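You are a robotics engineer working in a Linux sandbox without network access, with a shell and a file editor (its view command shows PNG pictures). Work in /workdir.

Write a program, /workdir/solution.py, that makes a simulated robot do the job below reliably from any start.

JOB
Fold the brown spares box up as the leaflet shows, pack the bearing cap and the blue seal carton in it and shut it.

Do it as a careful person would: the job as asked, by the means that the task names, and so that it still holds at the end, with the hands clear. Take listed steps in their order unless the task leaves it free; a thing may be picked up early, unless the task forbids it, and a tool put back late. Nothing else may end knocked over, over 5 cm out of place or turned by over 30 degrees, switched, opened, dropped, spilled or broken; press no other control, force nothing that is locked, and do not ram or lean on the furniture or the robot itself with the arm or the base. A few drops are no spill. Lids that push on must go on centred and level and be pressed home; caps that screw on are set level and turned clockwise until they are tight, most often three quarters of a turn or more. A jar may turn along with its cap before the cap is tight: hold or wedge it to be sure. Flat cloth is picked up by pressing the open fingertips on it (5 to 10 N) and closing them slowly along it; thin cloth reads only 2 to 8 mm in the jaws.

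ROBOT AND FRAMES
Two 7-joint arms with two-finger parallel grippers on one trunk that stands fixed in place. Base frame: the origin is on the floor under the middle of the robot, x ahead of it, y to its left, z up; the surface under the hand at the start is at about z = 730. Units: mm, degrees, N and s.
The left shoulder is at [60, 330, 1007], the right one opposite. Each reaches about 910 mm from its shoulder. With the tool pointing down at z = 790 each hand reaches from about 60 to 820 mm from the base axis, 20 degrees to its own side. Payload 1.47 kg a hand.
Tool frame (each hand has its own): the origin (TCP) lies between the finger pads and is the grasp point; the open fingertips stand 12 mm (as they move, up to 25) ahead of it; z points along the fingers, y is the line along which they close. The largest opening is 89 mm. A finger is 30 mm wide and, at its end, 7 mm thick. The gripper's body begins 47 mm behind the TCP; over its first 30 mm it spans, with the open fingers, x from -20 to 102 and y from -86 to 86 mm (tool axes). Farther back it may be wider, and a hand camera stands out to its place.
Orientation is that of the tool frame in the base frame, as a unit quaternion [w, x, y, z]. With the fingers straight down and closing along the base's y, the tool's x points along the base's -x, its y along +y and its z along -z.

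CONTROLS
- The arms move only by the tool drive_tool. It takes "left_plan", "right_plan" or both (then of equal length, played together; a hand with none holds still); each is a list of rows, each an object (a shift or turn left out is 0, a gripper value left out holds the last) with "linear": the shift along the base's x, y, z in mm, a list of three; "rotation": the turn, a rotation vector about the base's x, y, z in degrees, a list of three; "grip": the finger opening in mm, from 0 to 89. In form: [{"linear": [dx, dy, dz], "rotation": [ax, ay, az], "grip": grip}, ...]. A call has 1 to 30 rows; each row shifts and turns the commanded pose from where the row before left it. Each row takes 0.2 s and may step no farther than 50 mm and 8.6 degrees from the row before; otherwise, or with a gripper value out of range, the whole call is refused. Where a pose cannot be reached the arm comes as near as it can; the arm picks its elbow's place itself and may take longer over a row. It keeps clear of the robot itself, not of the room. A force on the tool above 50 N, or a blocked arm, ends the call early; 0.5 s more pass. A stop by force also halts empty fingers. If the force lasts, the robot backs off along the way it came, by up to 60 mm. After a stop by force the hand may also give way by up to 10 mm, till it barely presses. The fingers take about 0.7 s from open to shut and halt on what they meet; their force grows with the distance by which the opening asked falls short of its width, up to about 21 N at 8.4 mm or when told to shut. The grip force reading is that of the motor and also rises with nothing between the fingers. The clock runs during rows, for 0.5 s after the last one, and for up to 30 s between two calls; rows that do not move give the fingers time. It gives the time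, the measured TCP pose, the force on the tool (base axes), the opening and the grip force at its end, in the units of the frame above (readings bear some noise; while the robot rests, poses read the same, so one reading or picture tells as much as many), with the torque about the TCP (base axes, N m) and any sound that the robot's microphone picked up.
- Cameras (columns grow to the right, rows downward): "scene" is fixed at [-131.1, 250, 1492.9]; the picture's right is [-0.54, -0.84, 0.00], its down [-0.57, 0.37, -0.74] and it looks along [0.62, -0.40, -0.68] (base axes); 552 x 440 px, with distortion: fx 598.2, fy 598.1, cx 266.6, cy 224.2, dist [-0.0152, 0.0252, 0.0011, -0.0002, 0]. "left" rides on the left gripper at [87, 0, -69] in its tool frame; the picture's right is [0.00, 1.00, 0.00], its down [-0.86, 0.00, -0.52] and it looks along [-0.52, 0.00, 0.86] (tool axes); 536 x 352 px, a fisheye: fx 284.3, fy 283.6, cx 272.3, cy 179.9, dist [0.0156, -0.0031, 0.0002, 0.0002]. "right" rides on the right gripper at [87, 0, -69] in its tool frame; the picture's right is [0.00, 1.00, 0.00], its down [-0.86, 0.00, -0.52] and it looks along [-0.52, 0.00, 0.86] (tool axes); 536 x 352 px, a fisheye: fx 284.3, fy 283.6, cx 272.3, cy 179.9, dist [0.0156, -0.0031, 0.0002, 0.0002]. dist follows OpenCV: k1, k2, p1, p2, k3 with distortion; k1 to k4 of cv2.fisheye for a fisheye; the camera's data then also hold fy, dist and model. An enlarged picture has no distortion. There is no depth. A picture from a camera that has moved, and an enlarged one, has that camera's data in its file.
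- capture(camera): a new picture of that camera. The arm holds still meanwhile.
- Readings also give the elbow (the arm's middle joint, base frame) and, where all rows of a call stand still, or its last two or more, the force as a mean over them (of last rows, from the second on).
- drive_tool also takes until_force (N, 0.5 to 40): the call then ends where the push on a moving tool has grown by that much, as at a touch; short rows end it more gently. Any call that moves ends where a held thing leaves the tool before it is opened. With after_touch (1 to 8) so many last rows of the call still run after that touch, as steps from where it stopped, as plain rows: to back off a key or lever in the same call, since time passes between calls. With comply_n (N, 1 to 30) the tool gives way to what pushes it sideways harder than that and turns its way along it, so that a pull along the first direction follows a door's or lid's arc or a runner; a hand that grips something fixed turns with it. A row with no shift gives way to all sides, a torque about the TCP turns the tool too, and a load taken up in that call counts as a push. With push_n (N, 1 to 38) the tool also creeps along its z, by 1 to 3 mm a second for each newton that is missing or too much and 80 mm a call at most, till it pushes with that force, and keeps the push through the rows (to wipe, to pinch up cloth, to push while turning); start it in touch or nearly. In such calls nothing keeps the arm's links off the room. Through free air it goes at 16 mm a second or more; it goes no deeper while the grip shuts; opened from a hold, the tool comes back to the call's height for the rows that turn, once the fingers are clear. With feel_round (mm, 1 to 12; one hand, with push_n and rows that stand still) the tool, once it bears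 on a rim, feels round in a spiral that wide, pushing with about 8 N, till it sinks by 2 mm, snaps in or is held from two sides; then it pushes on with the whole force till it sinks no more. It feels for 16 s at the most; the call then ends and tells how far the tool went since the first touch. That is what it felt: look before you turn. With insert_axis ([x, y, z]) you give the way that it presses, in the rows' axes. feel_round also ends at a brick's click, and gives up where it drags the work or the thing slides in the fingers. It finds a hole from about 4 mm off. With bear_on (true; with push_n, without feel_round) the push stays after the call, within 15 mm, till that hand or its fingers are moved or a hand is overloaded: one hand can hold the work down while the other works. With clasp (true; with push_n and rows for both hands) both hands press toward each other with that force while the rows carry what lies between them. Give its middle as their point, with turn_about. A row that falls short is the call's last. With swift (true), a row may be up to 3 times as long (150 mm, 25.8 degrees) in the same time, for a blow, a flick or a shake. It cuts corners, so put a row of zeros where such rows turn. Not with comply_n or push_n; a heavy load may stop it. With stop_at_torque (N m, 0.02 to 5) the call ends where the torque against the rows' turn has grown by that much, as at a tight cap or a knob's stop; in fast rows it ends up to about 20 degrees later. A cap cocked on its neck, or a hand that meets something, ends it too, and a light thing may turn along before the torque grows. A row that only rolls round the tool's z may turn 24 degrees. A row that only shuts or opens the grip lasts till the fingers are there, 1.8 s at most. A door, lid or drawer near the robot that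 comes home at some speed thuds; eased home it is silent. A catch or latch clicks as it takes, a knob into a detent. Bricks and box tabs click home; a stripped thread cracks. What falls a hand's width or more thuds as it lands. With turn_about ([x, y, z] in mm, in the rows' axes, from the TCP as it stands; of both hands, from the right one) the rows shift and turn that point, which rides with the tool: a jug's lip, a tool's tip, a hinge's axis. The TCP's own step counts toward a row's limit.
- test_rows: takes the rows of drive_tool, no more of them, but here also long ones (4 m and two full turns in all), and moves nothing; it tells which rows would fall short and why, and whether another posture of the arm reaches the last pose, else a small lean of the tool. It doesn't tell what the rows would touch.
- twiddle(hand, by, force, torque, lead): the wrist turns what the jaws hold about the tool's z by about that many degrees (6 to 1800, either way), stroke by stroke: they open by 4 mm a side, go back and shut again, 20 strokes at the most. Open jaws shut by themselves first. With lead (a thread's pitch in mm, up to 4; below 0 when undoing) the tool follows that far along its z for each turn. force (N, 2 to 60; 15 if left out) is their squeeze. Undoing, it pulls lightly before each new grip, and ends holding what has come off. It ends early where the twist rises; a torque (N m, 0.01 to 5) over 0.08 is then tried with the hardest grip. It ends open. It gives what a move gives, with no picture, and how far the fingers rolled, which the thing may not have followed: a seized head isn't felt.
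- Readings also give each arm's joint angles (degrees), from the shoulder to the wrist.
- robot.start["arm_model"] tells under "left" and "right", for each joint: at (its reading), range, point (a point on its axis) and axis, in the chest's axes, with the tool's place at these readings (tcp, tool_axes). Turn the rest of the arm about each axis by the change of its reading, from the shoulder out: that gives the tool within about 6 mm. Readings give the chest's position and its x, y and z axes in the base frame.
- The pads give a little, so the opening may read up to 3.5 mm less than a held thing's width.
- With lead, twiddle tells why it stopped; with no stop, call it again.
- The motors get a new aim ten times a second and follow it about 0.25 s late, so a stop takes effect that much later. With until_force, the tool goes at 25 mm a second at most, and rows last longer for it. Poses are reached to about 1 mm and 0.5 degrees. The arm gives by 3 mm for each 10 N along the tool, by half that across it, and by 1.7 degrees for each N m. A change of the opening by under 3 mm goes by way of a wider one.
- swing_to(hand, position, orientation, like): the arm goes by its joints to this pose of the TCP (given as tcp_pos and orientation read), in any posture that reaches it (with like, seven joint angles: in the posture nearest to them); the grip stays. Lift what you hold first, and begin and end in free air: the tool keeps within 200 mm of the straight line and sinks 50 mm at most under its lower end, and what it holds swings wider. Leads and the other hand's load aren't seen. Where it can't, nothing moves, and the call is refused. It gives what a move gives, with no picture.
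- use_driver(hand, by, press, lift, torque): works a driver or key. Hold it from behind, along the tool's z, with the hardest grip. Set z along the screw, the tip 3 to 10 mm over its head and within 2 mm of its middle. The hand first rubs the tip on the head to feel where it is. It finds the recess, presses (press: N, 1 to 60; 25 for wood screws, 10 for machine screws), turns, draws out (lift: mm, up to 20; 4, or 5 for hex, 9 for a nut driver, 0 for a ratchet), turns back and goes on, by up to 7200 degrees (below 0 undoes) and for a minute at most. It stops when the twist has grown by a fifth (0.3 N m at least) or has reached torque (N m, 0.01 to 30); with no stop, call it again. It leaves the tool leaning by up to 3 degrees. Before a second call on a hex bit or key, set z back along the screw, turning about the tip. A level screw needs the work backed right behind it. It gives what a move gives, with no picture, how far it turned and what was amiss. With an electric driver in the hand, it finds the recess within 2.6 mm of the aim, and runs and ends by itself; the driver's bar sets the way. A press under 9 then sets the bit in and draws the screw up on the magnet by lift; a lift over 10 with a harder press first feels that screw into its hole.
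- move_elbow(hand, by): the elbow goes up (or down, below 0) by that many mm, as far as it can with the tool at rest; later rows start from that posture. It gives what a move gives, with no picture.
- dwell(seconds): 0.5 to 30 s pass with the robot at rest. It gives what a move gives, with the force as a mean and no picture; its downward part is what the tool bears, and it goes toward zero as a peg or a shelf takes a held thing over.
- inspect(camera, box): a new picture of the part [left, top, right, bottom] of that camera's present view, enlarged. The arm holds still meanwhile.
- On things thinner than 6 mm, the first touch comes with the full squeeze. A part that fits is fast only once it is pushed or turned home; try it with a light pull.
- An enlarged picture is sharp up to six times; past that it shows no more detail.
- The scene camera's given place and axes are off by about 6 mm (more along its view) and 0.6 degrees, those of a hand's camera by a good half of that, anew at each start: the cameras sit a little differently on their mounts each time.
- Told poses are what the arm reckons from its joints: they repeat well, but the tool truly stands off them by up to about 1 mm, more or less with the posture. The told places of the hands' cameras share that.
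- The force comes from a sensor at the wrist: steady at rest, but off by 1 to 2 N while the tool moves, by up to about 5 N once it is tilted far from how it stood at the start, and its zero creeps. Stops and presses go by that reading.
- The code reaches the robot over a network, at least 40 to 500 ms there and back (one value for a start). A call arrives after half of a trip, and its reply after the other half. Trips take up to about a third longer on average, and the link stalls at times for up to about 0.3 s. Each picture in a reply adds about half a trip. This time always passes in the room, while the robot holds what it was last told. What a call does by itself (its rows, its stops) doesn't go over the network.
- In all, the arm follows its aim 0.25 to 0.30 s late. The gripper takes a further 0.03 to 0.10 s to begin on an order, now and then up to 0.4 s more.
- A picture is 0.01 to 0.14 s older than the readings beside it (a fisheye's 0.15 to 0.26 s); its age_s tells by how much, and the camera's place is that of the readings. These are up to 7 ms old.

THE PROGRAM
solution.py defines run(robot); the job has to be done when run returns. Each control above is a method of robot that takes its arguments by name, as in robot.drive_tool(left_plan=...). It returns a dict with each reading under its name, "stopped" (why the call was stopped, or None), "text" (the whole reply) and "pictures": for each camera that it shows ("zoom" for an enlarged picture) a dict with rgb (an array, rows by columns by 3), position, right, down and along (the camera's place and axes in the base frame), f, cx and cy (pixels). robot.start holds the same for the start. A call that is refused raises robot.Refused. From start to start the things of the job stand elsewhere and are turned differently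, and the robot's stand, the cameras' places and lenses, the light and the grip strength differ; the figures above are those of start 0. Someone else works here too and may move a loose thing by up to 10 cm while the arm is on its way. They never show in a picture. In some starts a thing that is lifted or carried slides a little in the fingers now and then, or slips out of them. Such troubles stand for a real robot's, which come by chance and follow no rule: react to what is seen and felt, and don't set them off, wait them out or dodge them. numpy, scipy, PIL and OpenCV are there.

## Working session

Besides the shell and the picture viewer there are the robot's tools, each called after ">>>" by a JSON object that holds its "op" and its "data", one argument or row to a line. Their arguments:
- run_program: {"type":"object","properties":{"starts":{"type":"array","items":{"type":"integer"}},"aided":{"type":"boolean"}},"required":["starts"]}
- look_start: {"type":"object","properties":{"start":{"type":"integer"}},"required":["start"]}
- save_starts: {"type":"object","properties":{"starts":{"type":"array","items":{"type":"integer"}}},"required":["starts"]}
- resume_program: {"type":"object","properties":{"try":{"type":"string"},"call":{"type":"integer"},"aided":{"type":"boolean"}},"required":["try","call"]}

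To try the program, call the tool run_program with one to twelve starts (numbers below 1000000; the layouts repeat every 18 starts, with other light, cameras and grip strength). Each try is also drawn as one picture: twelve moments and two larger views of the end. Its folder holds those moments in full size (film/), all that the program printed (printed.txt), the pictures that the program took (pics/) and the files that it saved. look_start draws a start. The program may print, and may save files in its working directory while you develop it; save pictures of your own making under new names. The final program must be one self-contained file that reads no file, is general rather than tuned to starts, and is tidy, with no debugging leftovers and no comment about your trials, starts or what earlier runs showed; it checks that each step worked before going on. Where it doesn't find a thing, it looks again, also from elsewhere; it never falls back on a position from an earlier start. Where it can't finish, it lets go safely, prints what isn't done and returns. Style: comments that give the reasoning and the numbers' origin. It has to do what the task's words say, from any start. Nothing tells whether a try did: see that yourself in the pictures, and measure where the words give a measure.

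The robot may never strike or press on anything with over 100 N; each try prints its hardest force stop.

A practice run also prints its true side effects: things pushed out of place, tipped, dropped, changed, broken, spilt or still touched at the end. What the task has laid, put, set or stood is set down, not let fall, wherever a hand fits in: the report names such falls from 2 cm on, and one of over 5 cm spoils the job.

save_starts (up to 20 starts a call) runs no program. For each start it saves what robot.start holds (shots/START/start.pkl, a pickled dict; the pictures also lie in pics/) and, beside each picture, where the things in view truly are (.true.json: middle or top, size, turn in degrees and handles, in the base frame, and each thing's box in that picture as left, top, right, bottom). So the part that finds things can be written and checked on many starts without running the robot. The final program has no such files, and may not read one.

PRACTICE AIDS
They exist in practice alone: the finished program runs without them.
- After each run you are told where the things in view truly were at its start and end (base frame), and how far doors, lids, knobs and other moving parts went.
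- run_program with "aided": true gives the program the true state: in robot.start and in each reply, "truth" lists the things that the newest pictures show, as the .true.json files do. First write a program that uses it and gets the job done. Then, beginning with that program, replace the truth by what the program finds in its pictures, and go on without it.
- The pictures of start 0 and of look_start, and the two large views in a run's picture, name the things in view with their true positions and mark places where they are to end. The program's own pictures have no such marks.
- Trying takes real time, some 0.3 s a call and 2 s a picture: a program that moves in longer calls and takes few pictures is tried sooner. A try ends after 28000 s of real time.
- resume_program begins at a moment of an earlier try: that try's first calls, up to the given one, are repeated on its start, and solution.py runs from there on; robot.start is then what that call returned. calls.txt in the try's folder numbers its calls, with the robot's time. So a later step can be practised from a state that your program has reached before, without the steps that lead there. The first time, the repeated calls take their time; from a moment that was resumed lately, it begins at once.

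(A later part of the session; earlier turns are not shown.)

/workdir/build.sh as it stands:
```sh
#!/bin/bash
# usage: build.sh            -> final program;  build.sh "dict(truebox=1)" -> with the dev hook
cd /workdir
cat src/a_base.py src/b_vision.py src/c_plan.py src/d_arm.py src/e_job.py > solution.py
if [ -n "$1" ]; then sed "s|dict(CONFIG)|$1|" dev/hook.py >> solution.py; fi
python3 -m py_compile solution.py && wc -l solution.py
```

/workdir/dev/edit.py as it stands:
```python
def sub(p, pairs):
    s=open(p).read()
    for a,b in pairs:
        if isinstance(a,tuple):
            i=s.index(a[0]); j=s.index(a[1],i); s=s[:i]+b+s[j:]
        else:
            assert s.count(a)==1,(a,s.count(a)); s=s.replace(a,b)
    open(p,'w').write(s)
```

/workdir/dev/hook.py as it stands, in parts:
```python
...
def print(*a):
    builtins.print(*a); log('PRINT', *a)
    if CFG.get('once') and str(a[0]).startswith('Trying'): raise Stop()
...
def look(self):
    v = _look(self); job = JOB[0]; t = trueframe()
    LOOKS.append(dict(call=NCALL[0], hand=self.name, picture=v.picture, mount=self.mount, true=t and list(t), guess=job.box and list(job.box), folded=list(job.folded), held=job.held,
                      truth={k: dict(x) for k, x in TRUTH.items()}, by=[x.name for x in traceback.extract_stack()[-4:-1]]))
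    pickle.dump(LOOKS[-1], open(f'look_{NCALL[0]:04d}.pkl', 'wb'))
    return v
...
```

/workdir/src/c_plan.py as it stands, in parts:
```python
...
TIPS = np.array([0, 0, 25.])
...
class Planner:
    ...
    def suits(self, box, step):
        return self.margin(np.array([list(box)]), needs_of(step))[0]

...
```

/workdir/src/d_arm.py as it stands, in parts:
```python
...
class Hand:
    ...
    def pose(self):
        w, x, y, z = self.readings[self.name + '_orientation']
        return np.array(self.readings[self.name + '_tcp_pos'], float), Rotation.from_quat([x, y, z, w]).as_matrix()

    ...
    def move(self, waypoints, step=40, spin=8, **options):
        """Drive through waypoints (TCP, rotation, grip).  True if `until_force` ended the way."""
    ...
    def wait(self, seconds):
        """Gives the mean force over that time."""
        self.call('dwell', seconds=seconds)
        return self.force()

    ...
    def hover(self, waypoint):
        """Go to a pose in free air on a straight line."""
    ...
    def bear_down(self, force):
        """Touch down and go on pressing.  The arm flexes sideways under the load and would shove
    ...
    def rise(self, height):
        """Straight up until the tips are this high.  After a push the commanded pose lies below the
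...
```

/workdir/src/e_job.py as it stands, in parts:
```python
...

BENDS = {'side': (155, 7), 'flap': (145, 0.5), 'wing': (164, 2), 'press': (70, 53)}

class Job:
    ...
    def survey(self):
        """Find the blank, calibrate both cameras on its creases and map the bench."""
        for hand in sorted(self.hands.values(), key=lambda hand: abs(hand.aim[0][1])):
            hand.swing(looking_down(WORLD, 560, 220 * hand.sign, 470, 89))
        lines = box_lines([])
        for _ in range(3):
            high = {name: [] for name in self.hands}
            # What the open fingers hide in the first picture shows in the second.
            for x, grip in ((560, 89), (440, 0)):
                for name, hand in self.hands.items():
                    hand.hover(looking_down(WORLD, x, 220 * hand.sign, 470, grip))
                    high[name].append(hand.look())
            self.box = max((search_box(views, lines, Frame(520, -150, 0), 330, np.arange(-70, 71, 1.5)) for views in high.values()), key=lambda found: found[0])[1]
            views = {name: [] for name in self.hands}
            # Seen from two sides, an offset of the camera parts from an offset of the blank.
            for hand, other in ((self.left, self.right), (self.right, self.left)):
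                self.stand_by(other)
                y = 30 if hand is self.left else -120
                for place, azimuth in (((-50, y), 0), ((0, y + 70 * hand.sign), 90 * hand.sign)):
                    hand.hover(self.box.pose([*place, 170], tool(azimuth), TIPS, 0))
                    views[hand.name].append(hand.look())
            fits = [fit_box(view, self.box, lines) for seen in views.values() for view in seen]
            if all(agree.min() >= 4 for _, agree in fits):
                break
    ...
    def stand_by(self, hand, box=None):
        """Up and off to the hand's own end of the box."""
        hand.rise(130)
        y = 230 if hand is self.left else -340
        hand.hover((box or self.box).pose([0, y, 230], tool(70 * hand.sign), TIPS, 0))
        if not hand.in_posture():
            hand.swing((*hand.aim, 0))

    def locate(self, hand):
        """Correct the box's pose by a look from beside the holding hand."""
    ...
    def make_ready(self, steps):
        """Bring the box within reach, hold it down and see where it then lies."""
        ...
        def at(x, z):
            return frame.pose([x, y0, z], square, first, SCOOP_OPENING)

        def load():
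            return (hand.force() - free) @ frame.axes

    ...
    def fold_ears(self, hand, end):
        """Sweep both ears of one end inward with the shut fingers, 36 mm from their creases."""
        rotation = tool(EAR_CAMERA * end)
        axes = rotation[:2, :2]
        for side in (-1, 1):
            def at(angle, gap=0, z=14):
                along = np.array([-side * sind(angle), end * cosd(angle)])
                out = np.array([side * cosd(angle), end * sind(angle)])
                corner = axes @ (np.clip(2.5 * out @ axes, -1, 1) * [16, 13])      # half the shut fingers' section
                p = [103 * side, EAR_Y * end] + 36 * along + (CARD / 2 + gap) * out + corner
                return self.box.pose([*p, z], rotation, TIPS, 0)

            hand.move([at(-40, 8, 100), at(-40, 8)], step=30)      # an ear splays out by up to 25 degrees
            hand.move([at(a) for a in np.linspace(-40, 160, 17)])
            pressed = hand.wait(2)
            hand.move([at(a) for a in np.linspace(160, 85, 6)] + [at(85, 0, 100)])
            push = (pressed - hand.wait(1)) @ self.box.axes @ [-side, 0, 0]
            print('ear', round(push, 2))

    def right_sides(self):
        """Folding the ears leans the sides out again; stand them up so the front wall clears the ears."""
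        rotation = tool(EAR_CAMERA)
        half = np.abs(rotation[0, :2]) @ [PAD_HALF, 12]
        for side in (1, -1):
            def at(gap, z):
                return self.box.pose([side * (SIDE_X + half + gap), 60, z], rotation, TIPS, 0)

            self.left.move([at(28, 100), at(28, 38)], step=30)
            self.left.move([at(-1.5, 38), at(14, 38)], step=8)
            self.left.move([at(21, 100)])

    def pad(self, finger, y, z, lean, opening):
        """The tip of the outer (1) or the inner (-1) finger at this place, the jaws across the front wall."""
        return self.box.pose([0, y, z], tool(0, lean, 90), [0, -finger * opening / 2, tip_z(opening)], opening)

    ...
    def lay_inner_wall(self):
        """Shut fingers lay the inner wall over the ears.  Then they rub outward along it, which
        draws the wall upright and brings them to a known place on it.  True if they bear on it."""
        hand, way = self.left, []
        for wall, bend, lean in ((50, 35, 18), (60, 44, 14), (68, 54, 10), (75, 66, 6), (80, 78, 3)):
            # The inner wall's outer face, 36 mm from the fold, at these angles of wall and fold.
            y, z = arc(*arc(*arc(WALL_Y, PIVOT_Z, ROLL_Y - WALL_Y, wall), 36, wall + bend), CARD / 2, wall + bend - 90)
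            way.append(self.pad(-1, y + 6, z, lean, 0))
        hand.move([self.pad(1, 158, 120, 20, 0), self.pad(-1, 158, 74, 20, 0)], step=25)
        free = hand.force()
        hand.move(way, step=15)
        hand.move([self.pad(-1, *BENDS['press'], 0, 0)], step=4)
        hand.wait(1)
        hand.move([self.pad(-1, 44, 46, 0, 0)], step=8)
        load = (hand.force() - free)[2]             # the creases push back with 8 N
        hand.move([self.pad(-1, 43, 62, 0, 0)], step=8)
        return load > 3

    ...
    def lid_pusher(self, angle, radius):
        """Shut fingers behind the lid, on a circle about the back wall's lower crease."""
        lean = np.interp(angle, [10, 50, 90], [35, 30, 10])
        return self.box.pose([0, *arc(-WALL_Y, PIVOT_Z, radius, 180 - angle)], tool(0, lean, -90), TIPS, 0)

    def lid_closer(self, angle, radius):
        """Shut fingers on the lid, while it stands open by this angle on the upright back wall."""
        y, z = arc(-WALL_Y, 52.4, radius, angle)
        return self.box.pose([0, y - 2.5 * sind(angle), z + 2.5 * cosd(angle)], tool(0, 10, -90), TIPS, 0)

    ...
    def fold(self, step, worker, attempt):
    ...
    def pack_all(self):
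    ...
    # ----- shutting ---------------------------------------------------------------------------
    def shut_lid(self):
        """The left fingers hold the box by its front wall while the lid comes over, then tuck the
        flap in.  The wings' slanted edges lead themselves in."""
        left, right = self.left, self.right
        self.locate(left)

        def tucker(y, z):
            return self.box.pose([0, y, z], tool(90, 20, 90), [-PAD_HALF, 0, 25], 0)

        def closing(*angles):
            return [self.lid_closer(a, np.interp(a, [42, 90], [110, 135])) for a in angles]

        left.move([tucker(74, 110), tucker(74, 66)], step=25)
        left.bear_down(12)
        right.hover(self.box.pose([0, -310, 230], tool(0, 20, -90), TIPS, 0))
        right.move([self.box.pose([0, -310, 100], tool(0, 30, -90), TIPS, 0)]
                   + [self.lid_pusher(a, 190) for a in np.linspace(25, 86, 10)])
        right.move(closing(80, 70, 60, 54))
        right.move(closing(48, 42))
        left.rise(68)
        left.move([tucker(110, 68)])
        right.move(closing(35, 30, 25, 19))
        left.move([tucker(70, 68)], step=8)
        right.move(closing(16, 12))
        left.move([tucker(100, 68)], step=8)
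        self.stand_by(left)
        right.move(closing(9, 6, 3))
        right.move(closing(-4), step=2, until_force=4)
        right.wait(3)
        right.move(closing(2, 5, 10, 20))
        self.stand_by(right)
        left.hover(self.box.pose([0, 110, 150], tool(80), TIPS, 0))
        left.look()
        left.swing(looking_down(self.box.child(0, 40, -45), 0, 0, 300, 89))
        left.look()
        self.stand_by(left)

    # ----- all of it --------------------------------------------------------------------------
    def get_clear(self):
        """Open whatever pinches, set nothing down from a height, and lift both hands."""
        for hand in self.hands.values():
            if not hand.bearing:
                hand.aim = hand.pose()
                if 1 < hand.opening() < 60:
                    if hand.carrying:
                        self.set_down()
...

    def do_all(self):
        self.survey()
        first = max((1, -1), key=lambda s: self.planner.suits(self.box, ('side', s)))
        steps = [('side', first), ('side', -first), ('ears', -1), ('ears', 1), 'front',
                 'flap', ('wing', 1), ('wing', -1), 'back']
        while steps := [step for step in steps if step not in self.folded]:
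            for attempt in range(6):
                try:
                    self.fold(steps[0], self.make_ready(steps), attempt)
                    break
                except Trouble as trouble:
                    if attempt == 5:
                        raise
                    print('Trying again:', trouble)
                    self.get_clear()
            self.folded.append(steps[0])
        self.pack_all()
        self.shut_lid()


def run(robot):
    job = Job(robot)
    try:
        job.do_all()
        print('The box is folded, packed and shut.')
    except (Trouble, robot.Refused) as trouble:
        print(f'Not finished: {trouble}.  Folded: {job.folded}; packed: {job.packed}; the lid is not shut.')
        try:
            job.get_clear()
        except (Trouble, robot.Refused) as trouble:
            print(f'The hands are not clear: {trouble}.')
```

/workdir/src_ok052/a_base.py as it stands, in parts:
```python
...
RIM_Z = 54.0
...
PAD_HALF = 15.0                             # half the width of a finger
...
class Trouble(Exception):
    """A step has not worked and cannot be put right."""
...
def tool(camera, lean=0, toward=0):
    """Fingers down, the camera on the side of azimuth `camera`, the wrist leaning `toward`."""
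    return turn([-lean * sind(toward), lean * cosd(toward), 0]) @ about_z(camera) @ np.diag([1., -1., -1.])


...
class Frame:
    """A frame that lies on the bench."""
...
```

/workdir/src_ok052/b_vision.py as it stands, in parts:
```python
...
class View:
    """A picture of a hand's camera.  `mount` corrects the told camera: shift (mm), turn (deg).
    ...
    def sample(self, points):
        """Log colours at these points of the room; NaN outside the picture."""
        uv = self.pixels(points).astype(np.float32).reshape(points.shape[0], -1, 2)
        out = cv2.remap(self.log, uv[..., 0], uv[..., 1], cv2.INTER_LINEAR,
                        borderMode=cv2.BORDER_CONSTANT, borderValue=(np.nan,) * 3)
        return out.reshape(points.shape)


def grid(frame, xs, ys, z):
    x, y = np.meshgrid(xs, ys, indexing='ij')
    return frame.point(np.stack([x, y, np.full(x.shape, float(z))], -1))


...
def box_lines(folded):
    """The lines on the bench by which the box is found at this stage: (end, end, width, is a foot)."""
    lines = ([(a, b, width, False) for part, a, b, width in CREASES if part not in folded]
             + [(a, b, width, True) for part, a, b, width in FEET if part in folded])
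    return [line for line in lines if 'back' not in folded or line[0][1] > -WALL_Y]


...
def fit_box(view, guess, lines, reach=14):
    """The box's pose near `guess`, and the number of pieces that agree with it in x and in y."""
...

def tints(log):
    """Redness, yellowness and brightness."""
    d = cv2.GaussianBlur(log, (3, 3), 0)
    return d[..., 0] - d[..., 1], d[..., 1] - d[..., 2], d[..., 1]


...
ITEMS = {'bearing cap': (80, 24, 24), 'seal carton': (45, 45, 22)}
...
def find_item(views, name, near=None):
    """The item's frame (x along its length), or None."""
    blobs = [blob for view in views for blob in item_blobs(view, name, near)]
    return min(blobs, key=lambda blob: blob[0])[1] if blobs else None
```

View /workdir/tmp/shut.png

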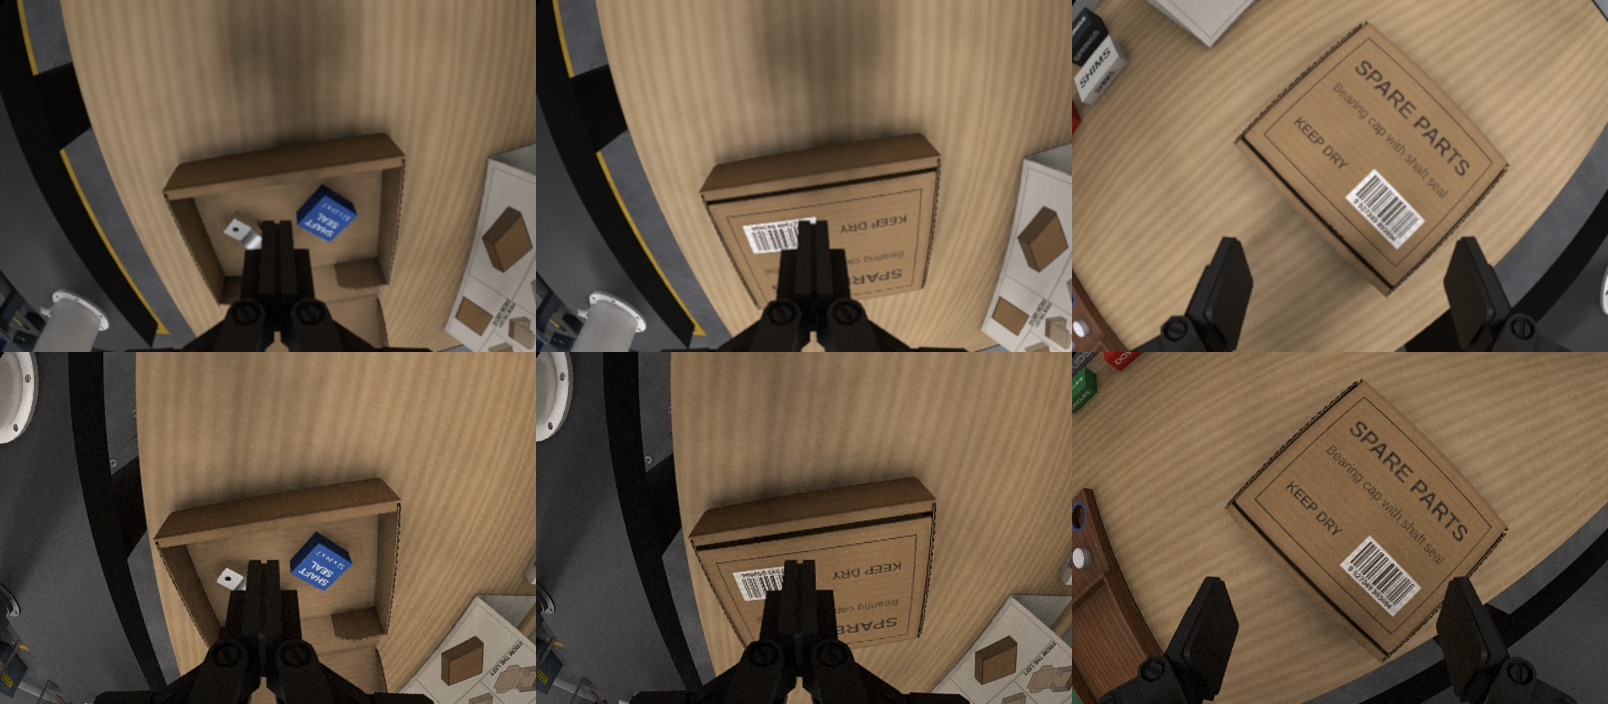

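```bash
cd /workdir && grep -H "PRINT ear" runs/05[345]*/log.txt | awk '{print $1,$3}' | tr '\n' ' '; echo; grep -l "ear 0.03" runs/053*/log.txt; grep -B7 "ear 0.03" runs/053*/log.txt | cut -c1-170; grep -B5 "ear 0.34" runs/053*/log.txt | cut -c1-170
```

```text
runs/053_start11/log.txt:PRINT 0.54 runs/053_start11/log.txt:PRINT 0.52 runs/053_start11/log.txt:PRINT 0.61 runs/053_start11/log.txt:PRINT 0.34 runs/053_start14/log.txt:PRINT 1.0 runs/053_start14/log.txt:PRINT 0.61 runs/053_start14/log.txt:PRINT 0.7 runs/053_start14/log.txt:PRINT 0.59 runs/053_start2/log.txt:PRINT 0.51 runs/053_start2/log.txt:PRINT 0.81 runs/053_start2/log.txt:PRINT 0.54 runs/053_start2/log.txt:PRINT 0.4 runs/053_start8/log.txt:PRINT 0.59 runs/053_start8/log.txt:PRINT 0.61 runs/053_start8/log.txt:PRINT 0.75 runs/053_start8/log.txt:PRINT 0.03 
runs/053_start8/log.txt
runs/053_start8/log.txt-115 274s fold_ears.wait l [-74.6 111.1 91.9] F [-0.3 0.9 -0.2] g0.0 o [ 0 2 28] | | [-1.1 0.3 -0.2]
runs/053_start8/log.txt-PRINT ear 0.75
runs/053_start8/log.txt-116 278s fold.fold_ears l [138.7 93.2 6.3] F [-0.3 0.6 -0.5] g0.0 o [-1 2 29] | | [-1.1 0.3 -0.2]
runs/053_start8/log.txt-117 282s fold.fold_ears l [74.6 55.4 7.7] F [-0.5 1. 1.2] g0.0 o [ 0 2 28] | Ls=88 LF=161 | [-1.1 0.3 -0.2]
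runs/053_start8/log.txt-118 285s fold_ears.wait l [74.5 55.7 7.6] F [-0.4 0.4 1.2] g0.0 o [-1 2 28] | Ls=87 LF=159 | [-1.1 0.3 -0.2]
runs/053_start8/log.txt-119 289s fold.fold_ears l [ 60.9 110.5 92.2] F [-0.8 0.3 -0.2] g0.0 o [ 0 2 28] | Ls=82 LF=91 | [-1.1 0.3 -0.2]
runs/053_start8/log.txt-120 291s fold_ears.wait l [ 61.1 110.6 92.2] F [-0.4 0.5 0. ] g0.0 o [ 0 2 28] | | [-1.1 0.3 -0.2]
runs/053_start8/log.txt:PRINT ear 0.03
runs/053_start11/log.txt-127 274s fold.fold_ears l [141.6 90.3 14.4] F [-0.6 -0.4 0.1] g0.0 o [ 1 0 28] | | [-0.4 -1.6 -0.1]
runs/053_start11/log.txt-128 278s fold.fold_ears l [76. 52.1 13.7] F [-1.2 -0.1 0.3] g0.0 o [ 1 0 28] | Ls=80 Rs=80 LF=158 | [-0.3 -1.5 -0.1]
runs/053_start11/log.txt-129 280s fold_ears.wait l [76. 52.3 13.9] F [-1.1 -0.1 0.1] g0.0 o [ 1 0 28] | | [-0.3 -1.5 -0.1]
runs/053_start11/log.txt-130 283s fold.fold_ears l [ 64.6 107.8 100.3] F [-0.7 -0.5 -0.3] g0.0 o [ 1 0 28] | Ls=79 LF=89 | [-0.3 -1.5 -0.1]
runs/053_start11/log.txt-131 285s fold_ears.wait l [ 64.7 107.7 100.1] F [-0.8 -0.3 -0.1] g0.0 o [ 1 0 28] | | [-0.3 -1.5 -0.1]
runs/053_start11/log.txt:PRINT ear 0.34
```

```bash
cd /workdir && cat > tmp/e1.py <<'EOF'
exec(open('dev/edit.py').read())
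sub('src/e_job.py', [
("BENDS = {'side': (155, 7), 'flap': (145, 0.5), 'wing': (164, 2), 'press': (70, 53)}",
"""# How far each panel is bent over (degrees) and for how long (s).  A crease comes to rest at about
# 0.6 of its bend less 10 degrees, and creeps a little further while it is held.  Sides and wings
# must rest upright; the flap at 80 degrees lies flat against the front wall.
BENDS = {'side': (155, 7), 'flap': (145, 0.5), 'wing': (164, 2)}"""),
("""        hand.move([self.pad(-1, *BENDS['press'], 0, 0)], step=4)
        hand.wait(1)
""", """        # Pressed down next to the fold, the wall's top bends before the inner wall's crease gives.
        hand.move([self.pad(-1, 70, 52, 0, 0)], step=4)
        hand.wait(1)
"""),
(("            hand.move([at(-40, 8, 100), at(-40, 8)], step=30)", "    def right_sides"),
"""            for _ in range(3):
                hand.move([at(-40, 8, 100), at(-40, 8)], step=30)      # an ear splays out by up to 25 degrees
                hand.move([at(a) for a in np.linspace(-40, 160, 17)])
                pressed = hand.wait(2)
                hand.move([at(a) for a in np.linspace(160, 85, 6)] + [at(85, 0, 100)])
                if (pressed - hand.wait(1)) @ self.box.axes @ [-side, 0, 0] < -0.15:
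                    break                           # so short a crease pushes back with only 0.6 N
            else:
                raise Trouble('the ear was not felt')

"""),
])
EOF
python3 tmp/e1.py; grep -n "0.15:" src/e_job.py; python3 - <<'EOF'
import pickle,glob,numpy as np,sys
src=''.join(open('/workdir/src/'+f).read() for f in ('a_base.py','b_vision.py'))
exec(src)
for r in ('053_start14','053_start11'):
    fs=sorted(glob.glob(f'/workdir/runs/{r}/look_*.pkl'))[-3:-1]
    for f in fs:
        L=pickle.load(open(f,'rb')); v=View(L['picture'],L['mount']); b=Frame(*L['guess'])
        ys=np.arange(56,96,1.5)
        log=v.sample(grid(b,np.r_[-90:-40:2,40:90:2],ys,RIM_Z))
        print(r,np.round(log[...,1].mean(0),1))
        print(fit_box(v,b,box_lines([('side',1),('side',-1),('ears',1),('ears',-1),'front','flap',('wing',1),('wing',-1),'back']))[1], [find_item([v],n,near=b) for n in ITEMS])
print(ys)
EOF
```

```text
280:                if (pressed - hand.wait(1)) @ self.box.axes @ [-side, 0, 0] < -0.15:
053_start14 [-0.7 -0.6 -0.6 -0.6 -0.6 -0.5 -0.5 -0.5 -0.5 -0.5 -0.5 -0.5 -0.5 -0.5
 -0.5 -0.3 -0.2 -0.2 -0.2 -0.2 -0.2 -0.4 -0.8 -0.9 -0.8 -0.8 -0.9]
[10.  6.] [None, <__main__.Frame object at 0x7f75c0f7f8c0>]
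053_start14 [-0.1 -0.1 -0.3 -0.2 -0.1 -0.1 -0.1 -0.1 -0.1 -0.1 -0.1 -0.2 -0.4 -1.1
 -1.7 -1.3 -0.4 -0.2 -0.2 -0.2 -0.2 -0.2 -0.4 -0.8 -0.8 -0.7 -0.8]
[5. 5.] [None, None]
053_start11 [-0.6 -0.6 -0.6 -0.6 -0.5 -0.5 -0.5 -0.5 -0.5 -0.5 -0.5 -0.5 -0.5 -0.5
 -0.5 -0.3 -0.2 -0.1 -0.1 -0.2 -0.2 -0.4 -0.9 -0.8 -0.8 -0.8 -0.8]
[10.  7.] [None, <__main__.Frame object at 0x7f75c0f7f8c0>]
053_start11 [-0.1 -0.3 -0.3 -0.  -0.1 -0.1 -0.1 -0.1 -0.1 -0.1 -0.2 -0.3 -1.3 -1.8
 -1.8 -1.2 -0.2 -0.1 -0.1 -0.2 -0.2 -0.3 -0.7 -0.9 -0.8 -0.8 -0.8]
[4. 7.] [None, None]
[56.  57.5 59.  60.5 62.  63.5 65.  66.5 68.  69.5 71.  72.5 74.  75.5
 77.  78.5 80.  81.5 83.  84.5 86.  87.5 89.  90.5 92.  93.5 95. ]
```

```bash
cd /workdir && cat > tmp/e2.py <<'EOF'
exec(open('dev/edit.py').read())
sub('src/e_job.py', [
("[-side, 0, 0] < -0.15:", "[-side, 0, 0] > 0.15:"),
(("    def shut_lid(self):", "    # ----- all of it"),
'''    def shut_lid(self):
        """The left fingers hold the box by its front wall while the lid comes over, then tuck the
        flap in.  The wings' slanted edges lead themselves in."""
        left, right = self.left, self.right
        self.locate(left)

        def tucker(y, z):
            return self.box.pose([0, y, z], tool(90, 20, 90), [-PAD_HALF, 0, 25], 0)

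        def lower(*angles):
            # A wing that rubs on a side takes up to 8 N; more means that something stands on the rim.
            if right.move([self.lid_closer(a, np.interp(a, [42, 90], [110, 135])) for a in angles], until_force=14):
                raise Trouble('the lid has jammed')

        left.move([tucker(110, 110), tucker(110, 68), tucker(74, 66)], step=25)
        left.bear_down(12)
        right.hover(self.box.pose([0, -310, 230], tool(0, 20, -90), TIPS, 0))
        right.move([self.box.pose([0, -310, 100], tool(0, 30, -90), TIPS, 0)]
                   + [self.lid_pusher(a, 190) for a in np.linspace(25, 86, 10)]
                   + [self.lid_closer(a, r) for a, r in ((80, 130), (70, 125), (60, 119))])
        lower(54, 48, 42)
        left.rise(68)
        left.move([tucker(110, 68)])
        lower(35, 30, 25, 19)                       # the flap's edge now hangs 6 mm above the rim
        left.move([tucker(70, 68)], step=8)
        lower(16, 12)
        left.move([tucker(100, 68)], step=8)
        self.stand_by(left)
        lower(9, 6, 3)
        right.move([self.lid_closer(-4, 110)], step=2, until_force=4)
        right.wait(3)
        right.move([self.lid_closer(a, 110) for a in (2, 5, 10, 20)])
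        self.stand_by(right)
        left.hover(self.box.pose([0, 110, 150], tool(80), TIPS, 0))
        if not lid_is_shut(left.look(), self.box):
            raise Trouble('the lid is not flush with the rim')
        self.stand_by(left)

'''),
(("    def do_all(self):", "def run(robot)"),
'''    def persist(self, action, tries):
        """Do action(attempt); when it fails, get clear and start it anew."""
        for attempt in range(tries - 1):
            try:
                return action(attempt)
            except Trouble as trouble:
                print('Trying again:', trouble)
                self.get_clear()
        return action(tries - 1)

    def do_all(self):
        self.survey()
        first = max((1, -1), key=lambda s: self.planner.suits(self.box, ('side', s)))
        steps = [('side', first), ('side', -first), ('ears', -1), ('ears', 1), 'front',
                 'flap', ('wing', 1), ('wing', -1), 'back']
        while steps := [step for step in steps if step not in self.folded]:
            self.persist(lambda attempt: self.fold(steps[0], self.make_ready(steps), attempt), 6)
            self.folded.append(steps[0])
        self.pack_all()
        self.persist(lambda _: self.shut_lid(), 3)


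'''),
])
sub('src/b_vision.py', [
("def tints(log):", '''def lid_is_shut(view, box):
    """Seen from the front, a tucked flap leaves a black slot inside the front wall.  A flush lid is
    bright right behind that slot; a raised one shows its shaded flap there."""
    ys = np.arange(55., 90.)
    light = np.nanmedian(view.sample(grid(box, np.r_[-80:-40:2, 40:80:2], ys, RIM_Z))[..., 1], 0)
    slot = 13 + np.argmin(light[13:])
    return light[slot] < -1 and light[slot - 8] > -0.45


def tints(log):'''),
])
EOF
python3 tmp/e2.py && ./build.sh "dict()"
```

```text
1546 solution.py
```

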